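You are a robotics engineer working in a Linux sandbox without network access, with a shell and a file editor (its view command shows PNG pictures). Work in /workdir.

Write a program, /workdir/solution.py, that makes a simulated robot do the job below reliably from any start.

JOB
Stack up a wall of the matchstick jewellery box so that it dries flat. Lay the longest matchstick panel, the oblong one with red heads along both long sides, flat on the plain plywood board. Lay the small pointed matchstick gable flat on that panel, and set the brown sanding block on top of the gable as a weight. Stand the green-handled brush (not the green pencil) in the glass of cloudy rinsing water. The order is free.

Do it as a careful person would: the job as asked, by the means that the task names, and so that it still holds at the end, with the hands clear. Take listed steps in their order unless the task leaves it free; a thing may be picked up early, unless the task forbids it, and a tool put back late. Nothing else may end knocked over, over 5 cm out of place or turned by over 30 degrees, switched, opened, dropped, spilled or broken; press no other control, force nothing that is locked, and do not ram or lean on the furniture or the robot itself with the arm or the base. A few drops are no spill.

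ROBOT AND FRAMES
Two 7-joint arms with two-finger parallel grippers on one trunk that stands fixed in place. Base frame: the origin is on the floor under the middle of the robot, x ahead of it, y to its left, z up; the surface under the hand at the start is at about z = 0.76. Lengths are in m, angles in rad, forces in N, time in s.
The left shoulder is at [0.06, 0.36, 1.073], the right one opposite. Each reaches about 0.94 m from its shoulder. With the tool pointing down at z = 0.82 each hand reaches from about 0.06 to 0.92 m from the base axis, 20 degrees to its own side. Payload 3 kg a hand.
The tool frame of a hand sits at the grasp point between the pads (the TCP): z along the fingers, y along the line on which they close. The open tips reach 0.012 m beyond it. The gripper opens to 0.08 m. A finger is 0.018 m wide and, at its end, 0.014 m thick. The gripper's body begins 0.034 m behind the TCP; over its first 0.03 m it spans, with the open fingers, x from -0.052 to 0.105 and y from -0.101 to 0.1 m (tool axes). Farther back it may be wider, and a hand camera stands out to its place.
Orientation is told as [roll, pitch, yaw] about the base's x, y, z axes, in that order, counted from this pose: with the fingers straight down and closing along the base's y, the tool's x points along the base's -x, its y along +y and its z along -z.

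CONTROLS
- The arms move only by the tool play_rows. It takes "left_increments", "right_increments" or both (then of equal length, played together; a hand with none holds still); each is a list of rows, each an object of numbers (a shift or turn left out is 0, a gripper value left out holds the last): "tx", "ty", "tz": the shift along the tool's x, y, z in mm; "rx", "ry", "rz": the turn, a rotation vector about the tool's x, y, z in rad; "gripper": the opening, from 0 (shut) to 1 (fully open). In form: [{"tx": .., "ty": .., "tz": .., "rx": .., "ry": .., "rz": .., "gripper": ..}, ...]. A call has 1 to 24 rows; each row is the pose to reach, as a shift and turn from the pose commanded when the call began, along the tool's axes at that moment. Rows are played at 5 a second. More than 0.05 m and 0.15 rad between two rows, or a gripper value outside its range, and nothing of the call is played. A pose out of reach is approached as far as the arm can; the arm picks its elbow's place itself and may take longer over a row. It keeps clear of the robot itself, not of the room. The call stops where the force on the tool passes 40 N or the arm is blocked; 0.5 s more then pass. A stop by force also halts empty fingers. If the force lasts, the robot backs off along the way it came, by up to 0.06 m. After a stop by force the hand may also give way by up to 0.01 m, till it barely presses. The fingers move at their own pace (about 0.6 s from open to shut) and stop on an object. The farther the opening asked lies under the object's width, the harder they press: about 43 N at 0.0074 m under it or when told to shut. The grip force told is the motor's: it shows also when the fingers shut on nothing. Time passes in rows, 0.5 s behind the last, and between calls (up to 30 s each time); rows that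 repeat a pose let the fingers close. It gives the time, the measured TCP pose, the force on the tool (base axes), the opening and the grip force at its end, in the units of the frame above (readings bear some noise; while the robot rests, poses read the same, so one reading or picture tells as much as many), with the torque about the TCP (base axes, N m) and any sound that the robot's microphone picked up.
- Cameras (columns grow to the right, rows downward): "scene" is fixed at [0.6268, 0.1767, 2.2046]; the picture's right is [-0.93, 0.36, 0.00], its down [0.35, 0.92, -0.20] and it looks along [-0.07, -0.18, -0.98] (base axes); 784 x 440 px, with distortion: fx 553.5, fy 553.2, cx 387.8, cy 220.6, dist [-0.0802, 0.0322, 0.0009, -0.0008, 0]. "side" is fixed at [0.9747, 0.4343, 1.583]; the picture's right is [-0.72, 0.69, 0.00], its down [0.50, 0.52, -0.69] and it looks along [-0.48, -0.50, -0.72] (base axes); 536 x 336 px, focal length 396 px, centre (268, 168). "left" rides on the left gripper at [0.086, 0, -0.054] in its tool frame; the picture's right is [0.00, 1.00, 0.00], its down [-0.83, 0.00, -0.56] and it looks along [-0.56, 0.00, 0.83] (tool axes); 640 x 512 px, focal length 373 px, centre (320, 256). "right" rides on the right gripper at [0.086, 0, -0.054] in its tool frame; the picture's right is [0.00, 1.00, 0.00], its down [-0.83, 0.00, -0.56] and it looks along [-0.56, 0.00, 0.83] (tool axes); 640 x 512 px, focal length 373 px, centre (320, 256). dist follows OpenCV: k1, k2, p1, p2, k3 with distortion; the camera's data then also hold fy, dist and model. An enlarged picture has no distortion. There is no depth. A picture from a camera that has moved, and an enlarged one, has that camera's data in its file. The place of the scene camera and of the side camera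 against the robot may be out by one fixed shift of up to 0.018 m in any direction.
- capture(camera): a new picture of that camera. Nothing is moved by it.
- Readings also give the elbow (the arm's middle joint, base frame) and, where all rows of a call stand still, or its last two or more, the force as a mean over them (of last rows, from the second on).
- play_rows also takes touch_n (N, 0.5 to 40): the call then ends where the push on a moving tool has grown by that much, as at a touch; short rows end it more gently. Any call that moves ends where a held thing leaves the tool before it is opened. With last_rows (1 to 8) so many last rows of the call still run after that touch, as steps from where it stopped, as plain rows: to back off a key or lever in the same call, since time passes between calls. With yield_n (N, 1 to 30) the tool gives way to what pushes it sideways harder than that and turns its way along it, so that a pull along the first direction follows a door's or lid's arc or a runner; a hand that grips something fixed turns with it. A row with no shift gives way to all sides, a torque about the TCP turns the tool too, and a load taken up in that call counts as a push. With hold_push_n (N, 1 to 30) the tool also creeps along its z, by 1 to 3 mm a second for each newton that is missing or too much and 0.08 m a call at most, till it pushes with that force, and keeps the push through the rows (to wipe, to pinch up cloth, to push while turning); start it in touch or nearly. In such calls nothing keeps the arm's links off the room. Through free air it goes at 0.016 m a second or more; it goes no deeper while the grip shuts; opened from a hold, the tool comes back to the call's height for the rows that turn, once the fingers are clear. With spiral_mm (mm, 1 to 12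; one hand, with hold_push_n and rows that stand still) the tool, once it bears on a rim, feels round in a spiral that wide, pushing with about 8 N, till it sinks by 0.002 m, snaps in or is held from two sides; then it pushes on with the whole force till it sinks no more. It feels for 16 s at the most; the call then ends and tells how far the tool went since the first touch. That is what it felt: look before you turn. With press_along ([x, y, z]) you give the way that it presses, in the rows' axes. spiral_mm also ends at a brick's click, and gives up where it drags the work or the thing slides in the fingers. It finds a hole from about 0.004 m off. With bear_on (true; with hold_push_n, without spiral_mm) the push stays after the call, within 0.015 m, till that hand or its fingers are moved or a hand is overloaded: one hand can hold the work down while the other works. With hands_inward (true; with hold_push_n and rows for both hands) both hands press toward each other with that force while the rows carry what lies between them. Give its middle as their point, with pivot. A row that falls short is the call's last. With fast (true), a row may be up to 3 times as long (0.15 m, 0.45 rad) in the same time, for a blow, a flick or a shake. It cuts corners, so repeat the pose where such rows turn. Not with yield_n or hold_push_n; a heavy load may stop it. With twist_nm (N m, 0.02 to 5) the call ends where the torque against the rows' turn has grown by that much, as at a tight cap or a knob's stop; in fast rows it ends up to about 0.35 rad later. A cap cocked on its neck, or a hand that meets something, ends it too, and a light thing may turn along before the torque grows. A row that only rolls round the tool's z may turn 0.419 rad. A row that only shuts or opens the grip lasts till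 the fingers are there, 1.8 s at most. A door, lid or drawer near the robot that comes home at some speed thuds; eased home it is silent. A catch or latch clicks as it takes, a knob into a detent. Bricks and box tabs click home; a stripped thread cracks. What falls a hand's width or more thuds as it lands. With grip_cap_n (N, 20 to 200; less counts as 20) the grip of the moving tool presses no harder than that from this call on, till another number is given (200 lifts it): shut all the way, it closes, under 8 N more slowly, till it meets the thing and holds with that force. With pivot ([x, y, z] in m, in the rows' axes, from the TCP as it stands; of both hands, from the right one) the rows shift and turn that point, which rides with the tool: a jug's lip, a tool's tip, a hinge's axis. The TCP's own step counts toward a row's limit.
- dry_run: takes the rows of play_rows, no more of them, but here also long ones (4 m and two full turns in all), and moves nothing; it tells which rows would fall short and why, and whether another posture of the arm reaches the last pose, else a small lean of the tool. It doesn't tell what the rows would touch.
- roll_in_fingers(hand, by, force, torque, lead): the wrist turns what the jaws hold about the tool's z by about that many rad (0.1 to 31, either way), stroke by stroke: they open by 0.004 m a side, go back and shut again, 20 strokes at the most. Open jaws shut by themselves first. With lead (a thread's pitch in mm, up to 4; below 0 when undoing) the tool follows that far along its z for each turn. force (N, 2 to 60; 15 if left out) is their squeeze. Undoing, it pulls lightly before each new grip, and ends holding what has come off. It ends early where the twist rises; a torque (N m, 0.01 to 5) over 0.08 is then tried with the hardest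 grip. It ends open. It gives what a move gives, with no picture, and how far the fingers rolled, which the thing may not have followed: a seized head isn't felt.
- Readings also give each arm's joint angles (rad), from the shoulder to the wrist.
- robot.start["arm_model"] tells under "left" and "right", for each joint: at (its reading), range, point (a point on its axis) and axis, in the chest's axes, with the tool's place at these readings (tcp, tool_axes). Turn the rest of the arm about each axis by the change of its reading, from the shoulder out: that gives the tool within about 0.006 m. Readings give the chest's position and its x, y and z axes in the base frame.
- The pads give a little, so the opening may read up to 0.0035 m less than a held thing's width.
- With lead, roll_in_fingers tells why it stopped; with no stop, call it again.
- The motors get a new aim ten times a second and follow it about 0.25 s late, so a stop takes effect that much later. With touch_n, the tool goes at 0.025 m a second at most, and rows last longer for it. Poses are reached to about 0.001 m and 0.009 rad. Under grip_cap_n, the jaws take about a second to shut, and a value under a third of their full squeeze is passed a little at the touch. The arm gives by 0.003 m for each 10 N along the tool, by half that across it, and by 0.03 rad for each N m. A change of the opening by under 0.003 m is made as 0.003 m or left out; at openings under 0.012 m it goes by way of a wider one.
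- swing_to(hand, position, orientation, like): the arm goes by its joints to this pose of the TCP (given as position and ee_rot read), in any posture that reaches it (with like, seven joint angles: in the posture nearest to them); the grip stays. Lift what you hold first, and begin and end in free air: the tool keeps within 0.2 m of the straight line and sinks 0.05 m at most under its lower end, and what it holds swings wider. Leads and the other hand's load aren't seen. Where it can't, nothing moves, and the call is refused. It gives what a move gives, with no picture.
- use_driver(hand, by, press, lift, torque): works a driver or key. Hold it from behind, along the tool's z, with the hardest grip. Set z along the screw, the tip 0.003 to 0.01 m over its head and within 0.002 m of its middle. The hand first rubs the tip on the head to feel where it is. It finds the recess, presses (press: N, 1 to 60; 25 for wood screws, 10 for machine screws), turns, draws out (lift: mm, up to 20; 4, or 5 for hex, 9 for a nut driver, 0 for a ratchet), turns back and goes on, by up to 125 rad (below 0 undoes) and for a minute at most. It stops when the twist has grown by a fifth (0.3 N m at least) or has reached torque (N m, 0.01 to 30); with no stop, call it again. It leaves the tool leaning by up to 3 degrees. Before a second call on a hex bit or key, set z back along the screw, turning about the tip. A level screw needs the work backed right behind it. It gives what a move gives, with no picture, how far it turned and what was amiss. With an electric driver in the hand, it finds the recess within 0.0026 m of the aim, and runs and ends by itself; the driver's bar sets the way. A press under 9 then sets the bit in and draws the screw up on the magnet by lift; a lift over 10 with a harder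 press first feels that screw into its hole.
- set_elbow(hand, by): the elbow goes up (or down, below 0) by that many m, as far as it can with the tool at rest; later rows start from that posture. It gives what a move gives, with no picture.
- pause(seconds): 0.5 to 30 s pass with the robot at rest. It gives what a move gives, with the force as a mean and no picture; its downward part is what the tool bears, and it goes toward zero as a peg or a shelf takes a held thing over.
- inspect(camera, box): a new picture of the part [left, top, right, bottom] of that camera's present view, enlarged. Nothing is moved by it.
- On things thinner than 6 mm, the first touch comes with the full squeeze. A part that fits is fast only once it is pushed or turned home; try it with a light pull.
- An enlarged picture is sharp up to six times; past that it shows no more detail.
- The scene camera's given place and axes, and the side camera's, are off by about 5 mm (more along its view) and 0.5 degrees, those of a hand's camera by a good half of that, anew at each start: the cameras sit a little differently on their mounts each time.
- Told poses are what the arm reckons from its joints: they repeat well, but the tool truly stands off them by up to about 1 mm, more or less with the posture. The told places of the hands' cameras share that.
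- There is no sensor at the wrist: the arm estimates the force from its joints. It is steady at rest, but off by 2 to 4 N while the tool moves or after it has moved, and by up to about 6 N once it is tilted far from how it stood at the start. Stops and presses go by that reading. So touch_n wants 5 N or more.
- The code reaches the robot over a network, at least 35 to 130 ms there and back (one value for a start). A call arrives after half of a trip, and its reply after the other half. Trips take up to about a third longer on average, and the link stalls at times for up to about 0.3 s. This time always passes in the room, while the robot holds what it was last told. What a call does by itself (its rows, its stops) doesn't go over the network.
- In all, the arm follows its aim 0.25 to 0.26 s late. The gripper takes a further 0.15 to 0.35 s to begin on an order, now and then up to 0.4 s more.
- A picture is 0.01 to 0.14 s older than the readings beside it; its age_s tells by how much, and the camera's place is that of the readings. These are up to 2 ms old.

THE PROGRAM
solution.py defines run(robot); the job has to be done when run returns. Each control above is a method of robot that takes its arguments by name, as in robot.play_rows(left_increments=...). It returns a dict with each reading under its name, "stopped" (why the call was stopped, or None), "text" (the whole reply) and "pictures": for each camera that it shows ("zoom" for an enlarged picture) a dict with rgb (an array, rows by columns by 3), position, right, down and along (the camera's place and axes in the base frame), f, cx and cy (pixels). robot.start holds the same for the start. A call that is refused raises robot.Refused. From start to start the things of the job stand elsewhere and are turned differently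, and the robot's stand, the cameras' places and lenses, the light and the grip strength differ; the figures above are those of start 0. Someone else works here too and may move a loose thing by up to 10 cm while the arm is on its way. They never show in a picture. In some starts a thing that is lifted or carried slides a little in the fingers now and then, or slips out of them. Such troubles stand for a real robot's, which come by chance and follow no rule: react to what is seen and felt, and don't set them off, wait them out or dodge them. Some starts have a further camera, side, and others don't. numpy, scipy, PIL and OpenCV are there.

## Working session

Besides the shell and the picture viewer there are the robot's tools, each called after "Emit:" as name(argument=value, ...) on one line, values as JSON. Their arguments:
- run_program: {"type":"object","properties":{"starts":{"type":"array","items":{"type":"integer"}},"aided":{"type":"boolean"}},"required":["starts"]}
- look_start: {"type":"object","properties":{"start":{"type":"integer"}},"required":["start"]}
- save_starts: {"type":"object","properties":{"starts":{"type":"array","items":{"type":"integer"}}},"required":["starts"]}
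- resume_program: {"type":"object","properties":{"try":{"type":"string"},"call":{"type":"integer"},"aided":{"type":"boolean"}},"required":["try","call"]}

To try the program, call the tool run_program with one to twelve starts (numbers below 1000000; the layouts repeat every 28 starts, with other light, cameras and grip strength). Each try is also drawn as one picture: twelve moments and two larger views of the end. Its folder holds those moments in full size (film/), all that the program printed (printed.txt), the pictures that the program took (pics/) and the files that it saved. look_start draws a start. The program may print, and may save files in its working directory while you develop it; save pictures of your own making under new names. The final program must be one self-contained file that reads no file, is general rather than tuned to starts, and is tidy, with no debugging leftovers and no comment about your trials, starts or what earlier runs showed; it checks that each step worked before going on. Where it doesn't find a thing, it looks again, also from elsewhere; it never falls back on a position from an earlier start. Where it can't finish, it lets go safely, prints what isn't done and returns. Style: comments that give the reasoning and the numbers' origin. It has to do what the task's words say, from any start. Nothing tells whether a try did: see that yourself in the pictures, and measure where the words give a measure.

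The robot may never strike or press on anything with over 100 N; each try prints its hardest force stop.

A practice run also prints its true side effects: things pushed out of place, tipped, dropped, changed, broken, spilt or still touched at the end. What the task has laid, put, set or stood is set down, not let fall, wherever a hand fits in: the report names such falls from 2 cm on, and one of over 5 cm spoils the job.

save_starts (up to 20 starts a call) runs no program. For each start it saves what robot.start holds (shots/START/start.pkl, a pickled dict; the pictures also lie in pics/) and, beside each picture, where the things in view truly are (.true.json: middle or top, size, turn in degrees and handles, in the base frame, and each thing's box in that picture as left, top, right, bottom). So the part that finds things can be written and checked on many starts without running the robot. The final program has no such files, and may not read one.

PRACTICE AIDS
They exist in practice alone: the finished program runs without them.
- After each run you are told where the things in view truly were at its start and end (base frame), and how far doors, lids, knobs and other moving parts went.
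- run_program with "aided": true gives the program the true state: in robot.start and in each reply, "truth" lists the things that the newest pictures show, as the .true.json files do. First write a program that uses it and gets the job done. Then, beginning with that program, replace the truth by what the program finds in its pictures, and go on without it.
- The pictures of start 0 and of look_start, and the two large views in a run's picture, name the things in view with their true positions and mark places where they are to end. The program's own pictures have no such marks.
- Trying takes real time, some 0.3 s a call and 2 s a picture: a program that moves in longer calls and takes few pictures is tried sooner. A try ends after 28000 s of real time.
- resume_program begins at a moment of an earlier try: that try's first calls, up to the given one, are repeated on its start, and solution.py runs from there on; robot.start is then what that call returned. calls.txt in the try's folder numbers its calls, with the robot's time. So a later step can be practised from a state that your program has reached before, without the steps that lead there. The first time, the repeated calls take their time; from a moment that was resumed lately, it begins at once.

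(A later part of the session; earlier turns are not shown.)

```bash
cd /workdir/dev && cat p5_job.py
```

```text
# ----------------------------------------------------------------------------------------------
# The job
# ----------------------------------------------------------------------------------------------
Plan = collections.namedtuple("Plan", "cost name arm grip goal")
# Where each hand takes its survey pictures: x, y to its own side, z, pitch. At a pitch of 0.6 the
# camera looks straight down. If something is not found, the second set looks from elsewhere.
SURVEYS = (((0.45, 0.56, 1.15, 0.45), (0.68, 0.42, 1.15, 0.3), (0.66, 0.14, 1.15, 0.25), (0.48, 0.14, 1.15, 0.45)),
           ((0.45, 0.4, 1.06, 0.6), (0.64, 0.54, 1.1, 0.45), (0.72, 0.28, 1.06, 0.3), (0.66, 0.02, 1.06, 0.2),
            (0.5, 0.03, 1.06, 0.6)))
WORDS = dict(panel="the long panel is not on the board", gable="the gable is not on the panel",
             block="the sanding block is not on the gable", brush="the brush does not stand in the glass")


class Job:
    def __init__(self, robot):
        self.arms = [Arm(robot, "right", -1), Arm(robot, "left", 1)]
        self.things = {}                 # name: pose, as last seen
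        self.clutter = np.zeros((0, 3))  # everything else
        self.failed = []                 # plans that have gone wrong
        self.held = None                 # the plan in hand, its grip kept up to date

    # ---- seeing ------------------------------------------------------------------------------
    def solids(self, names):
        return [apply(self.things[name], solid(name)) for name in names]

    def lies_on(self, pose, under):
        """Whether the middle of a pose is over that thing."""
        middle = apply(inv(self.things[under]), pose[:3, 3])[:2]
        return cv2.pointPolygonTest(OUTLINE[under].astype(np.float32), middle.tolist(), False) > 0

    def settled(self, name, pose):
        """The pose, at the height of whatever lies under its middle."""
        below = STACK[:STACK.index(name)] if name in STACK else ()
        tops = [self.things[n][2, 3] + HEIGHT[n] for n in below if n in self.things and self.lies_on(pose, n)]
        return raised(pose, max(tops, default=TABLE) - pose[2, 3])

    def fit(self, name, pose, view, free=FLAT):
        """Refine a pose in a view from which all higher things are taken out."""
        top = apply(pose, solid(name))[:, 2].max()
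        higher = [s for s in self.solids(set(self.things) - {name}) if s[:, 2].max() > top]
        return refine(name, pose, view.without(higher), (0, 1) if name == "glass" and free == FLAT else free)

    def check(self, name, view, free=FLAT, update=True):
        """Is the thing about where it was thought to be? None if the view does not show the place."""
        pose, fit, seen = self.fit(name, self.things[name], view, free)
        shown = seen > 0.05
        if not shown[0] or shown.sum() < 2:
            return None
        there = bool(fit[shown].min() > 0.4 and fit[shown].mean() > 0.6)  # a true fit has about 0.9
        if there and update:
            self.things[name] = pose
        return there

    def find(self, name, views):
        """The best fit anywhere. True ones score from 0.5 up, look-alikes under 0.35."""
        best, found = 0.42, None
        for view in views:
            for guess in guesses(name, view):
                pose, fit, seen = self.fit(name, self.settled(name, guess), view)
                score = np.maximum(fit, 0).prod() * seen.mean() ** 2
                if score > best:
                    best, found = score, pose
            if best > 0.85:
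                break
        return found

    def find_standing(self, views):
        """The brush, if its green handle leans out of the glass in at least two views."""
        glass = self.things["glass"]
        poses = [in_glass(glass, heading, BOTTOM, lean) for heading in np.radians(np.arange(0, 360, 4))
                 for lean in np.radians((30, 33, 36))]
        near = [v for v in views if read(v.clear, v.project(glass[None, None, :3, 3] + (0, 0, 0.1))).all()]

        def fits(pose, refined):
            for view in near:
                _, y, z = apply(inv(pose), view.eye)
                facing = rolled(pose, np.arctan2(-y, z))
                if refined:
                    moved, fit, _ = refine("brush", facing, view)
                    yield fit[0] * (apart("brush", moved, facing) < 0.02)
                else:
                    yield agreement("brush", facing[None], view, 0.005)[0][0, 0]

        best = max(poses, key=lambda pose: sum(fits(pose, False)))
        return best if sum(fit > 0.5 for fit in fits(best, True)) >= 2 else None

    def survey(self):
        """Look the whole bench over, and bring what is known of all things up to date."""
        views = []
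        for arm in self.arms:
            arm.park()
        for spots in SURVEYS:
            for arm in self.arms:
                pictures = []
                for x, y, z, pitch in spots:
                    arm.move(frame(x, y * arm.side, z, pitch=pitch))
                    pictures.append(arm.picture())
                arm.park()
                arm.lens = arm.lens or Lens([picture for picture, _, _ in pictures])
                views += [View(*picture, arm.lens) for picture in pictures]
            self.identify(views)
            if len(self.things) == len(THINGS):
                break
        self.clutter = clutter(views, [p + 0.08 * (p - p.mean(0)) for p in self.solids(self.things)])
        for name in ("board", "glass"):  # the others get their close look when they are picked up
            if name in self.things and not self.load(name) and not (name == "glass" and self.done("brush")):
                self.look_at(name)

    def identify(self, views):
        covered = {name: self.load(name) for name in self.things}
        for name in THINGS:
            found = self.find(name, views)
            if found is None and name == "brush" and "glass" in self.things:
                found = self.find_standing(views)
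            known = self.things.get(name)
            if found is None:
                # What lies under another thing can't be found, and need not be.
                if known is not None and not covered[name] and not any(self.check(name, v, update=False) for v in views):
                    del self.things[name]
            elif known is None or name == "brush" or norm((found - known)[:3, 3]) > 0.008:
                self.things[name] = found  # else an earlier, closer look has told it better

    def look_at(self, name):
        """A close look from the nearer hand, with the thing in the middle of the picture."""
        x, y = self.things[name][:2, 3]
        arm = min(self.arms, key=lambda arm: abs(y - arm.shoulder[1]))
        arm.travel(frame(x + 0.02, y, Arm.HIGH, pitch=0.3), OPEN)
        if self.check(name, arm.view()) is False:
            del self.things[name]
        arm.park()

    # ---- judging -----------------------------------------------------------------------------
    def load(self, name):
        """The things that lie on this one, from the top down."""
        above = STACK[:STACK.index(name):-1] if name in STACK else ()
        return [n for n in above if n in self.things and self.things[n][2, 3] > self.things[name][2, 3] + 0.002
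                and self.lies_on(self.things[n], name)]

    def done(self, name):
        if name not in self.things:
            return False
        if name == "brush":
            return self.things[name][2, 0] < -0.5  # only in the glass does it point down
        under = STACK[STACK.index(name) - 1]
        if under not in self.things or name not in self.load(under) or not (name == "panel" or self.done(under)):
            return False
        x, y, _, _, _, yaw = numbers_of(inv(self.things[under]) @ self.things[name])
        if name == "panel":  # it may overhang the board by a few millimetres, no more
            return abs(x) < 0.008 and abs(y) + 0.074 * abs(wrap(yaw, np.pi)) < 0.01
        if name == "gable":
            return abs(x) < 0.02 and abs(y) < 0.01
        return np.hypot(x, y) < 0.01  # the gable's edges are 18 mm from its centre

    def undone(self):
        return [name for name in WORDS if not self.done(name)]

    # ---- planning ----------------------------------------------------------------------------
    def obstacles(self, name):
        """All points that the hand must keep off while it handles this thing."""
        spared = [n for n in self.things if n == name or name in self.load(n)]
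        return np.concatenate([self.clutter] + [apply(pose, shell(n)) for n, pose in self.things.items() if n not in spared])

    def plan(self, name, options):
        """The cheapest hand, grip and goal that the arm can really do, or None."""
        points, opening = self.obstacles(name), PINCH[name].opening
        plans = []
        for arm, (cost, grip) in itertools.product(self.arms, grips(name)):
            take = self.things[name] @ grip
            cost += arm.strain(take)
            cost += 1.5 * sum(p.name == name and p.arm is arm and norm(p.grip - grip) < 0.001 for p in self.failed)
            if np.isfinite(cost):
                cost += crowding(points, take, opening)
                plans += [Plan(cost + extra + arm.strain(goal @ grip), name, arm, grip, goal) for extra, goal in options]
        # Room at the goal is only worked out while a plan can still be among the twelve best.
        best = []
        for plan in sorted(plans, key=lambda plan: plan.cost):
            if not np.isfinite(plan.cost) or len(best) == 12 and plan.cost > best[-1].cost:
                break
            above = points[points[:, 2] > plan.goal[2, 3] + 0.001] if name != "brush" else points
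            best.append(plan._replace(cost=plan.cost + crowding(above, plan.goal @ plan.grip, opening)))
            best = sorted(best, key=lambda plan: plan.cost)[:12]
        for plan in best:
            take, put = self.things[name] @ plan.grip, plan.goal @ plan.grip
            if plan.arm.reaches([plan.arm.over(take), take, raised(take, 0.05), raised(put, 0.05), put]):
                return plan
        return None

    def next_plan(self):
        """The stack goes first, as the standing brush is in the way; unless the lying one is more so."""
        undone = self.undone()
        stack = [name for name in undone if name != "brush"][:1]
        plans = []
        for name in stack + ["brush"] * ("brush" in undone):
            support = "glass" if name == "brush" else STACK[STACK.index(name) - 1]
            if name not in self.things or support not in self.things:
                continue
            in_the_way = [n for n in self.load(name) + self.load(support) if n != name]
            plan = None if in_the_way else self.plan(name, goals(name, self.things))
            if plan is None:  # no hand reaches both places, or something must come off first
                name = (in_the_way + [name])[0]
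                plan = self.plan(name, free_spots(self.obstacles(None)))
            if plan is not None:
                plans.append(plan)
                if plan.cost < 3:
                    break
        return min(plans, key=lambda plan: plan.cost, default=None)

    def route(self, goal_poses):
        """Hand poses that carry the held thing through these. It goes low, so a slip is no great fall."""
        _, name, arm, grip, _ = self.held
        points, boxes = self.obstacles(name), hand_boxes(arm.opening)
        box = np.transpose([solid(name).min(0), solid(name).max(0)])[None]

        def free(hand):
            thing = hand @ inv(grip)
            return (min(gaps(points, hand, boxes).min(), gaps(points, thing, box)[0]) > 0.01
                    and apply(thing, solid(name))[:, 2].min() > TABLE + 0.01 and np.isfinite(arm.strain(hand)))

        for lift in (0.025, 0.04, 0.06, 0.08, 0.11, 0.15, 0.2):
            floor = TABLE + lift + (arm.pose[2, 3] - self.things[name][2, 3])
            start, *ends = [raised(p, max(0, floor - p[2, 3])) for p in [arm.pose] + [g @ grip for g in goal_poses]]
            a, b = arm.numbers(start), arm.numbers(ends[0])
            sideways = np.array([b[1] - a[1], a[0] - b[0], 0, 0, 0, 0]) / (norm(b[:2] - a[:2]) + 1e-6)
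            for detour in (0, 0.06, -0.06, 0.13, -0.13):
                middle = (a + b) / 2 + detour * sideways
                middle[2] = max(a[2], b[2])
                way = [start] + [frames(middle)] * bool(detour or abs(a[2] - b[2]) > 0.04) + ends
                if free(start) and all(map(free, arm.path(way, 0.015, 0.12))):
                    return way
        return [start] + ends

    # ---- doing -------------------------------------------------------------------------------
    def pick(self, plan):
        _, name, arm, grip, _ = plan
        pinch, low = PINCH[name], HEIGHT[name] + 0.014
        for other in self.arms:
            if other is not arm:
                other.park()
        arm.travel(raised(self.things[name] @ grip, 0.12), pinch.opening)
        # Come down only when a look confirms the one before it: someone may be moving the thing.
        for look in range(4):
            before, view = self.things[name], arm.view()
            if not self.check(name, view):
                del self.things[name]
                found = self.find(name, [view])
                if found is not None:
                    self.things[name] = found
                raise Trouble(f"the {name} is no longer where it was")
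            shift = apart(name, before, self.things[name])
            if shift > 0.015:
                raise Trouble(f"the {name} has been moved")
            arm.move(raised(self.things[name] @ grip, low), touch_n=8)
            if look and shift < 0.003:
                break
        else:
            raise Trouble(f"the {name} does not lie still")

        # On the bench, thin things are taken as low as the fingers go; else the height is known.
        take = self.things[name] @ grip
        by_touch = name != "block" and self.things[name][2, 3] < TABLE + 0.002
        arm.feel_down(arm.pose[2, 3] - take[2, 3] + (0.004 if by_touch else -0.0005))
        if arm.pose[2, 3] > take[2, 3] + 0.002:  # a false touch passes at the second go
            arm.feel_down(arm.pose[2, 3] - take[2, 3] + (0.002 if by_touch else -0.0005))
        if arm.pose[2, 3] > take[2, 3] + 0.002:
            raise Trouble(f"a finger has come down on something beside the {name}")
        if by_touch:
            arm.play([raised(arm.pose, 0.0004)])  # so that the fingers close without scraping
        arm.jaws(0, grip_cap_n=pinch.force)
        if abs(arm.opening - pinch.width) > 0.004:
            raise Trouble(f"the jaws have not closed on the {name} as they should")
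        self.check(name, arm.view())  # closing has centred it
        self.held = plan._replace(grip=inv(self.things[name]) @ arm.pose)

    def shift(self, hand, **options):
        """Move the loaded hand."""
        _, name, arm, grip, _ = self.held
        try:
            arm.move(hand, pace=0.7, **options)
        finally:
            self.things[name] = arm.pose @ inv(grip)
        if arm.opening < PINCH[name].width - 0.004:
            raise Trouble(f"the {name} has slipped out of the fingers")

    def regrip(self):
        """Take over the held thing's pose as just seen: it may have slid in the fingers."""
        self.held = self.held._replace(grip=inv(self.things[self.held.name]) @ self.held.arm.pose)

    def lay(self, goal, support=None):
        """Set the held thing down flat; on a support, in the same place on it wherever that is seen."""
        _, name, arm, grip, _ = self.held
        # The load hides what is right under it, so the hand first stops a little short.
        short = dict(panel=0.02, block=0.06).get(name, 0) * bool(support) * (goal @ grip)[:3, 0] * (1, 1, 0)
        *way, across = self.route([frame(*short) @ raised(goal, 0.022), raised(goal, 0.022)])
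        for hand in way:
            self.shift(hand)
        for last in (False, True):
            view = arm.view()
            if name != "brush" and self.check(name, view, PINCHED):
                self.regrip()
            if support and not last:
                before = self.things[support]
                if self.check(support, view) is False:
                    del self.things[support]
                    raise Trouble(f"the {support} is no longer where it was")
                goal = self.things[support] @ inv(before) @ goal
            if not last:
                self.shift(across)
            self.shift(raised(goal @ self.held.grip, 0.008), touch_n=8)
        if not arm.feel_down(arm.pose[2, 3] - (goal @ self.held.grip)[2, 3] + goal[2, 3] - TABLE + 0.008):
            raise Trouble(f"nothing is felt under the {name}")
        self.things[name] = self.settled(name, goal)
        self.let_go()
        if self.check(name, arm.view()) is False:
            del self.things[name]
            raise Trouble(f"the {name} has not stayed where it was put")

    def let_go(self):
        _, name, arm, _, _ = self.held
        arm.jaws(PINCH[name].opening)
        self.held = None
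        arm.move(raised(arm.pose, 0.11))

    def stand_brush(self, goal):
        """The hand's own camera looks along the brush, so the other hand watches it from the side."""
        arm, glass = self.held.arm, self.things["glass"]
        heading = np.arctan2(goal[1, 0], goal[0, 0])
        watcher = next(other for other in self.arms if other is not arm)
        watcher.travel(self.watching(watcher, glass, heading), OPEN)
        stations = [in_glass(glass, heading, height) for height in (0.105, 0.105, 0.065, BOTTOM + 0.004)]
        for hand in self.route(stations[:1]):
            self.shift(hand)
        error = None
        for station in stations[1:]:
            view = watcher.view().without([apply(arm.pose, grid(*box)) for box in hand_boxes(arm.opening)])
            if error is None:  # where the watcher sees the glass tells by how much its camera is out
                upright = frame(*glass[:3, 3], yaw=heading)
                seen, fit, _ = self.fit("glass", upright, view, (0, 2))
                error = (seen - upright)[:3, 3]
                if fit[0] < 0.25 or norm(error) > 0.015:
                    del self.things["glass"]
                    raise Trouble("the glass is no longer where it was")
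            view.eye = view.eye - error
            self.follow_brush(view)
            self.shift(station @ self.held.grip, touch_n=6)
        # The brush sinks away from the opening fingers onto the rim; the hand backs off along itself.
        arm.jaws(0.03)
        self.held = None
        arm.move(arm.pose @ frame(z=0.07))
        standing = self.find_standing([watcher.view(), arm.view()])
        watcher.park()
        if standing is None:
            del self.things["brush"]
            raise Trouble("the brush is not seen in the glass")
        self.things["brush"] = standing

    @staticmethod
    def watching(watcher, glass, heading):
        """A pose from which the camera sees the glass and the air over it, clear of the other arm."""
        yaw = -watcher.side * np.pi / 2 + np.clip(wrap(heading, np.pi), -0.5, 0.5)
        distance = max(0.42, 0.05 - watcher.side * glass[1, 3])
        dip = np.arctan2(0.17, distance)
        camera = frame(*glass[:2, 3], TABLE + 0.3, yaw=yaw) @ frame(-distance, pitch=dip + 0.6 - np.pi / 2)
        return camera @ frame(0.086, 0, -0.054)  # given: the camera's place on the hand

    def follow_brush(self, view):
        """Between the pads the brush can only turn and slide in the plane that the watcher faces."""
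        hand = self.held.arm.pose
        side = np.sign(apply(inv(self.things["brush"]), view.eye)[1])
        slips = frames([(x, 0, z, 0, turn, 0) for turn in np.arange(-25, 26) * 0.025
                        for x in np.arange(-4, 5) * 0.005 for z in (-0.004, 0, 0.004)])
        slips = np.r_[np.eye(4)[None], slips]
        poses = hand @ slips @ inv(hand) @ rolled(self.things["brush"], -side * np.pi / 2)
        score = agreement("brush", poses, view, 0.003)[0] @ (2, 1, 0.5)
        pose, fit, _ = refine("brush", poses[np.argmax(score)], view)
        if fit[0] < 0.4:
            raise Trouble("the brush is not seen in the fingers")
        self.things["brush"] = rolled(pose, side * np.pi / 2)
        self.regrip()

    def recover(self, plan, origin):
        """After trouble: put back what is still held, and get the hand up and clear."""
        arm, name = plan.arm, plan.name
        if self.held and arm.opening >= PINCH[name].width - 0.004:
            try:
                self.lay(origin)
            except Trouble:
                if self.held:
                    arm.feel_down(arm.pose[2, 3] - TABLE)
                    self.let_go()
                self.things.pop(name, None)
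        elif self.held:
            self.held = None
            del self.things[name]
        arm.jaws(PINCH[name].opening)

    def work(self):
        looked = False  # whether nothing has been touched since the last survey
        for _ in range(16):  # four moves, and a few times as many to put things right
            if not looked and (len(self.things) < len(THINGS) or not self.undone()):
                self.survey()
                looked = True
            plan = self.next_plan()
            if plan is None:
                if looked:
                    return
                self.things.pop("brush", None)
                continue
            name, origin, looked = plan.name, self.things[plan.name], False
            try:
                self.pick(plan)
                if plan.goal[2, 3] < TABLE + 0.002:
                    self.lay(plan.goal)
                elif name == "brush":
                    self.stand_brush(plan.goal)
                else:
                    self.lay(plan.goal, STACK[STACK.index(name) - 1])
            except Trouble as trouble:
                print(f"Trying again: {trouble}.")
                self.failed.append(plan)
                self.recover(plan, origin)


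def run(robot):
    job = Job(robot)
    try:
        job.work()
        for arm in job.arms:
            arm.park()
    except Trouble as trouble:
        print(f"Giving up: {trouble}.")
    print("Not done: " + "; ".join(WORDS[name] for name in job.undone()) + "." if job.undone() else "All done.")
```

```bash
cd /workdir/dev && cat debug.py R.py build.sh t6.py; ls /workdir /workdir/runs
```

```text
# ---- practice-only hooks -----------------------------------------------------------------------
import pickle, time as _time
np.set_printoptions(suppress=True, linewidth=200, precision=3)
_LOG = open("dbg.txt", "w")
_STATE = dict(n=0, truth={}, t=0)
_NM = dict(board=('plywood base', 0), panel=('long matchstick panel', 5.3), gable=('matchstick gable', 12.4 - 90),
           block=('sanding block', 0), brush=('glue brush', 0), glass=('rinsing glass', 0))
_PICS = []
def _p(*a):
    print("%6.1f" % _STATE["t"], *a, file=_LOG, flush=True)
def _f(pose):
    n = numbers_of(pose); return "[%.4f %.4f %.4f | %.1f %.1f %.1f]" % (*n[:3], *np.degrees(n[3:]))
def _wrap(cls, name, before=None, after=None):
    f = getattr(cls, name)
    def g(*a, **k):
        if before: before(*a, **k)
        r = f(*a, **k)
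        if after: after(r, *a, **k)
        return r
    setattr(cls, name, g)
def _upd(r, arm, reply):
    _STATE["t"] = reply.get("time", 0); _STATE["F"] = reply.get(arm.name + "_contact_force"); _STATE["g"] = reply.get(arm.name + "_grasp_force")
_wrap(Arm, "update", after=_upd)
def _play(r, arm, poses, opening=None, **o):
    if r or o or (len(poses) == 7 and norm(poses[0] - poses[-1]) == 0):
        _p("  play", arm.name, _f(arm.pose), "op %.4f" % arm.opening, _STATE["g"], _STATE["F"], o, (r or "")[:160])
_wrap(Arm, "play", after=_play)
def _picture(arm):
    reply = arm.robot.capture(camera=arm.name); pic = reply["pictures"][arm.name]
    _STATE["n"] += 1
    for t in reply.get("truth") or []: _STATE["truth"][t["name"]] = t
    _PICS.append(dict(pic={**pic, "rgb": cv2.imencode(".png", pic["rgb"])[1]}, pose=arm.pose, opening=arm.opening, hand=arm.name, truth=dict(_STATE["truth"]), things=dict(_STATE["job"].things)))
    _p("  picture", _STATE["n"] - 1, arm.name, _f(arm.pose))
    return pic, arm.pose, arm.opening
Arm.picture = _picture
def _tr(name):
    t = _STATE["truth"].get(_NM[name][0])
    return "" if not t else "true %s yaw %.0f tilt %s" % (t["centre"], t["yaw"] + _NM[name][1], t.get("tilt"))
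_fit = Job.fit
def _fit2(job, name, pose, view, free=FLAT):
    r = _fit(job, name, pose, view, free); _STATE["fit"] = (pose, r)
    if free == (0, 2): _p("  glass from the side", (r[0] - pose)[:3, 3] * 1000, r[1], r[2])
    return r
Job.fit = _fit2
def _chk(r, job, name, view, free=FLAT, update=True):
    old, (pose, fit, seen) = _STATE["fit"]
    d = numbers_of(inv(old) @ pose)
    if update: _p("  check", name, r, _f(pose), "d", np.r_[d[:3] * 1000, np.degrees(d[3:])].round(1), fit.round(2), seen.round(2), _tr(name))
_wrap(Job, "check", after=_chk)
_wrap(Job, "find", after=lambda r, job, name, views: _p("  find", name, None if r is None else _f(r), _tr(name)))
_wrap(Job, "find_standing", after=lambda r, job, views: _p("  find_standing", None if r is None else _f(r), _tr("brush")))
_wrap(Job, "plan", after=lambda r, job, name, o: _p("PLAN", name, None if r is None else "%.2f %s grip %s goal %s" % (r.cost, r.arm.name, _f(r.grip), _f(r.goal))))
_wrap(Job, "route", after=lambda r, job, g: _p("  route", *[_f(p) for p in r]))
_wrap(Job, "regrip", after=lambda r, job: _p("  grip", _f(job.held.grip), _tr(job.held.name) if job.held.name == "brush" else "", _f(job.things[job.held.name]) if job.held.name == "brush" else ""))
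_wrap(Job, "pick", after=lambda r, job, plan: _p("  grip", _f(job.held.grip)))
_wrap(Job, "survey", before=lambda job: _p("SURVEY"), after=lambda r, job: _p("  undone", job.undone(), "clutter", len(job.clutter), [a.lens.shift.round(4) for a in job.arms]))
_wrap(Arm, "reaches", after=lambda r, arm, poses: None if r else _p("  not reached", arm.name, _f(poses[1]), _f(poses[-1])))
_wrap(Job, "__init__", after=lambda r, job, robot: _STATE.update(job=job))
def _trouble(self, *a):
    Exception.__init__(self, *a); _p("TROUBLE", *a)
Trouble.__init__ = _trouble
_run = run
def run(robot):
    try:
        _run(robot)
    finally:
        _p("END cpu %.0f" % _time.process_time())
        pickle.dump(dict(pics=_PICS, clutter=_STATE["job"].clutter.astype(np.float32)), open("log.pkl", "wb"))
import sys,glob,pickle
exec(open('/workdir/dev/core.py').read())
np.set_printoptions(suppress=True,linewidth=200,precision=3,legacy='1.25')
def sheet(ims,cols,name='s.png',sc=1):
    ims=[cv2.resize(i,None,fx=sc,fy=sc,interpolation=cv2.INTER_AREA) for i in ims]
    while len(ims)%cols: ims.append(ims[0]*0)
    cv2.imwrite('/workdir/dev/'+name,np.vstack([np.hstack(ims[i:i+cols]) for i in range(0,len(ims),cols)])[...,::-1])
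NM=dict(board=('plywood base',0),panel=('long matchstick panel',5.3),gable=('matchstick gable',12.4-90),block=('sanding block',0),brush=('glue brush',0),glass=('rinsing glass',0))
class Run:
    def __init__(s,d):
        s.log=pickle.load(open(glob.glob(f'/workdir/runs/{d}/log.pkl')[0],'rb')); s.P=s.log['pics']
        s.lens={h:Lens([s.pic(i) for i in [i for i,e in enumerate(s.P) if e['hand']==h][:4]]) for h in ('left','right')}
    def pic(s,i): return {**s.P[i]['pic'],'rgb':cv2.imdecode(s.P[i]['pic']['rgb'],1)}
    def view(s,i): e=s.P[i]; return View(s.pic(i),e['pose'],e['opening'],s.lens[e['hand']])
    def truth(s,i,n):
        k,dy=NM[n];t=s.P[i]['truth'].get(k) or s.P[7]['truth'][k]; m=frame(*t['centre'][:2],.76,yaw=np.radians(t['yaw']+dy))
        return m@frame(-0.003,-0.004) if n=='gable' else m
    def draw(s,i,n=None,p=None,colour=None,v=None,margin=.002):
        v=v or s.view(i); im=s.pic(i)['rgb'].copy() if colour is None else np.dstack([(v.maps[colour]*200).astype(np.uint8)]*3)
        cv2.drawContours(im,cv2.findContours((v.clear<.5).astype(np.uint8),cv2.RETR_LIST,1)[0],-1,(0,80,255),1)
        if n:
            if p is None: p=s.P[i+1]['things'][n]
            for c,a,b in cues(n,margin,8,apply(inv(p),v.eye),p[2,3]<.762):
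                for pts,col in ((a,(0,255,255)),(b,(255,0,255))):
                    if pts is None: continue
                    for u in v.project(apply(p,pts)): cv2.circle(im,tuple(np.clip(u,-9999,9999).round().astype(int).tolist()),1,col,-1)
        cv2.putText(im,str(i),(5,25),0,.8,(255,0,0),2)
        return im
#!/bin/bash
cd /workdir/dev; cat p1_see.py p2_things.py p3_room.py p4_arm.py p5_job.py > core.py
if [ "$1" = final ]; then cp core.py ../solution.py; else cat core.py debug.py > ../solution.py; fi
python -c "import ast;ast.parse(open('../solution.py').read())"; python -V; wc -l core.py
import sys
exec(open('p1_see.py').read()+open('p2_things.py').read())
from v1 import L,S,sheet
import time
np.set_printoptions(suppress=True,linewidth=200,legacy='1.25')
def views(s):
    lens={h:Lens([e['pic'] for e in L[s] if e['hand']==h and e['tag']=='survey']) for h in ('left','right')}
    return [View(e['pic'],frames([*e['pos'],*e['rot']]),e['opening'],lens[e['hand']]) for e in L[s]]
NM=dict(board=('plywood base',0),panel=('long matchstick panel',5.3),gable=('matchstick gable',12.4-90),block=('sanding block',0),brush=('glue brush',0),glass=('rinsing glass',0))
def truth(T,n):
    k,dy=NM[n]
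    t=T[k]; m=frame(*t['centre'][:2],.76,yaw=np.radians(t['yaw']+dy))
    return m@frame(-0.003,-0.004) if n=='gable' else m
if __name__=='__main__':
  VV={s:views(s) for s in S}
  for n in THINGS:
    F=[];B=[]
    for s in S:
        V=VV[s]; best=[0]
        for i in range(6):
            tm=truth({**L[s][-1]['truth'],**L[s][i]['truth']},n)
            for c in guesses(n,V[i]):
                p,fit,seen=refine(n,c,V[i],FLAT if n!='glass' else (0,1))
                q=round(float(fit.prod()*seen.mean()),2)
                if norm((p-tm)[:2,3])<.012: best.append(q)
                else: F.append((q,s,i,fit.round(2),seen.round(2),(p[:2,3]).round(2)))
        B.append(max(best))
    print(n,B); print('  false',*sorted(F,key=lambda f:-f[0])[:3],sep='\n   ')
  for n,idx in (('panel',(6,7)),('block',(8,9)),('gable',(11,12)),('brush',(13,))):
   for i in idx:
    E=[];Q=[]
    for s in S:
        v=VV[s][i]; tm=truth(L[s][i]['truth'],n)
        p,fit,seen=refine(n,tm@frame(.003,-.003,yaw=.03),v)
        d=frames([*L[s][i]['pos'],*L[s][i]['rot']])[:3,:3].T@(p[:3,3]-tm[:3,3])
        E.append([d[0]*1e3,d[1]*1e3,np.degrees(numbers_of(inv(tm)@p)[5])]);Q.append([*fit,*seen])
    E=np.array(E);Q=np.array(Q)
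    print(n,i,'med',np.median(E,0).round(1),'sd',E.std(0).round(1),'fit/seen min',np.sort(Q,0)[0].round(2))
/workdir:
dev
pics
runs
shots
solution.py
start0

/workdir/runs:
003_start0
004_start0
005_start1
005_start11
005_start13
005_start19
005_start2
005_start21
005_start26
005_start3
005_start6
005_start7
005_start8
005_start9
006_start0
```

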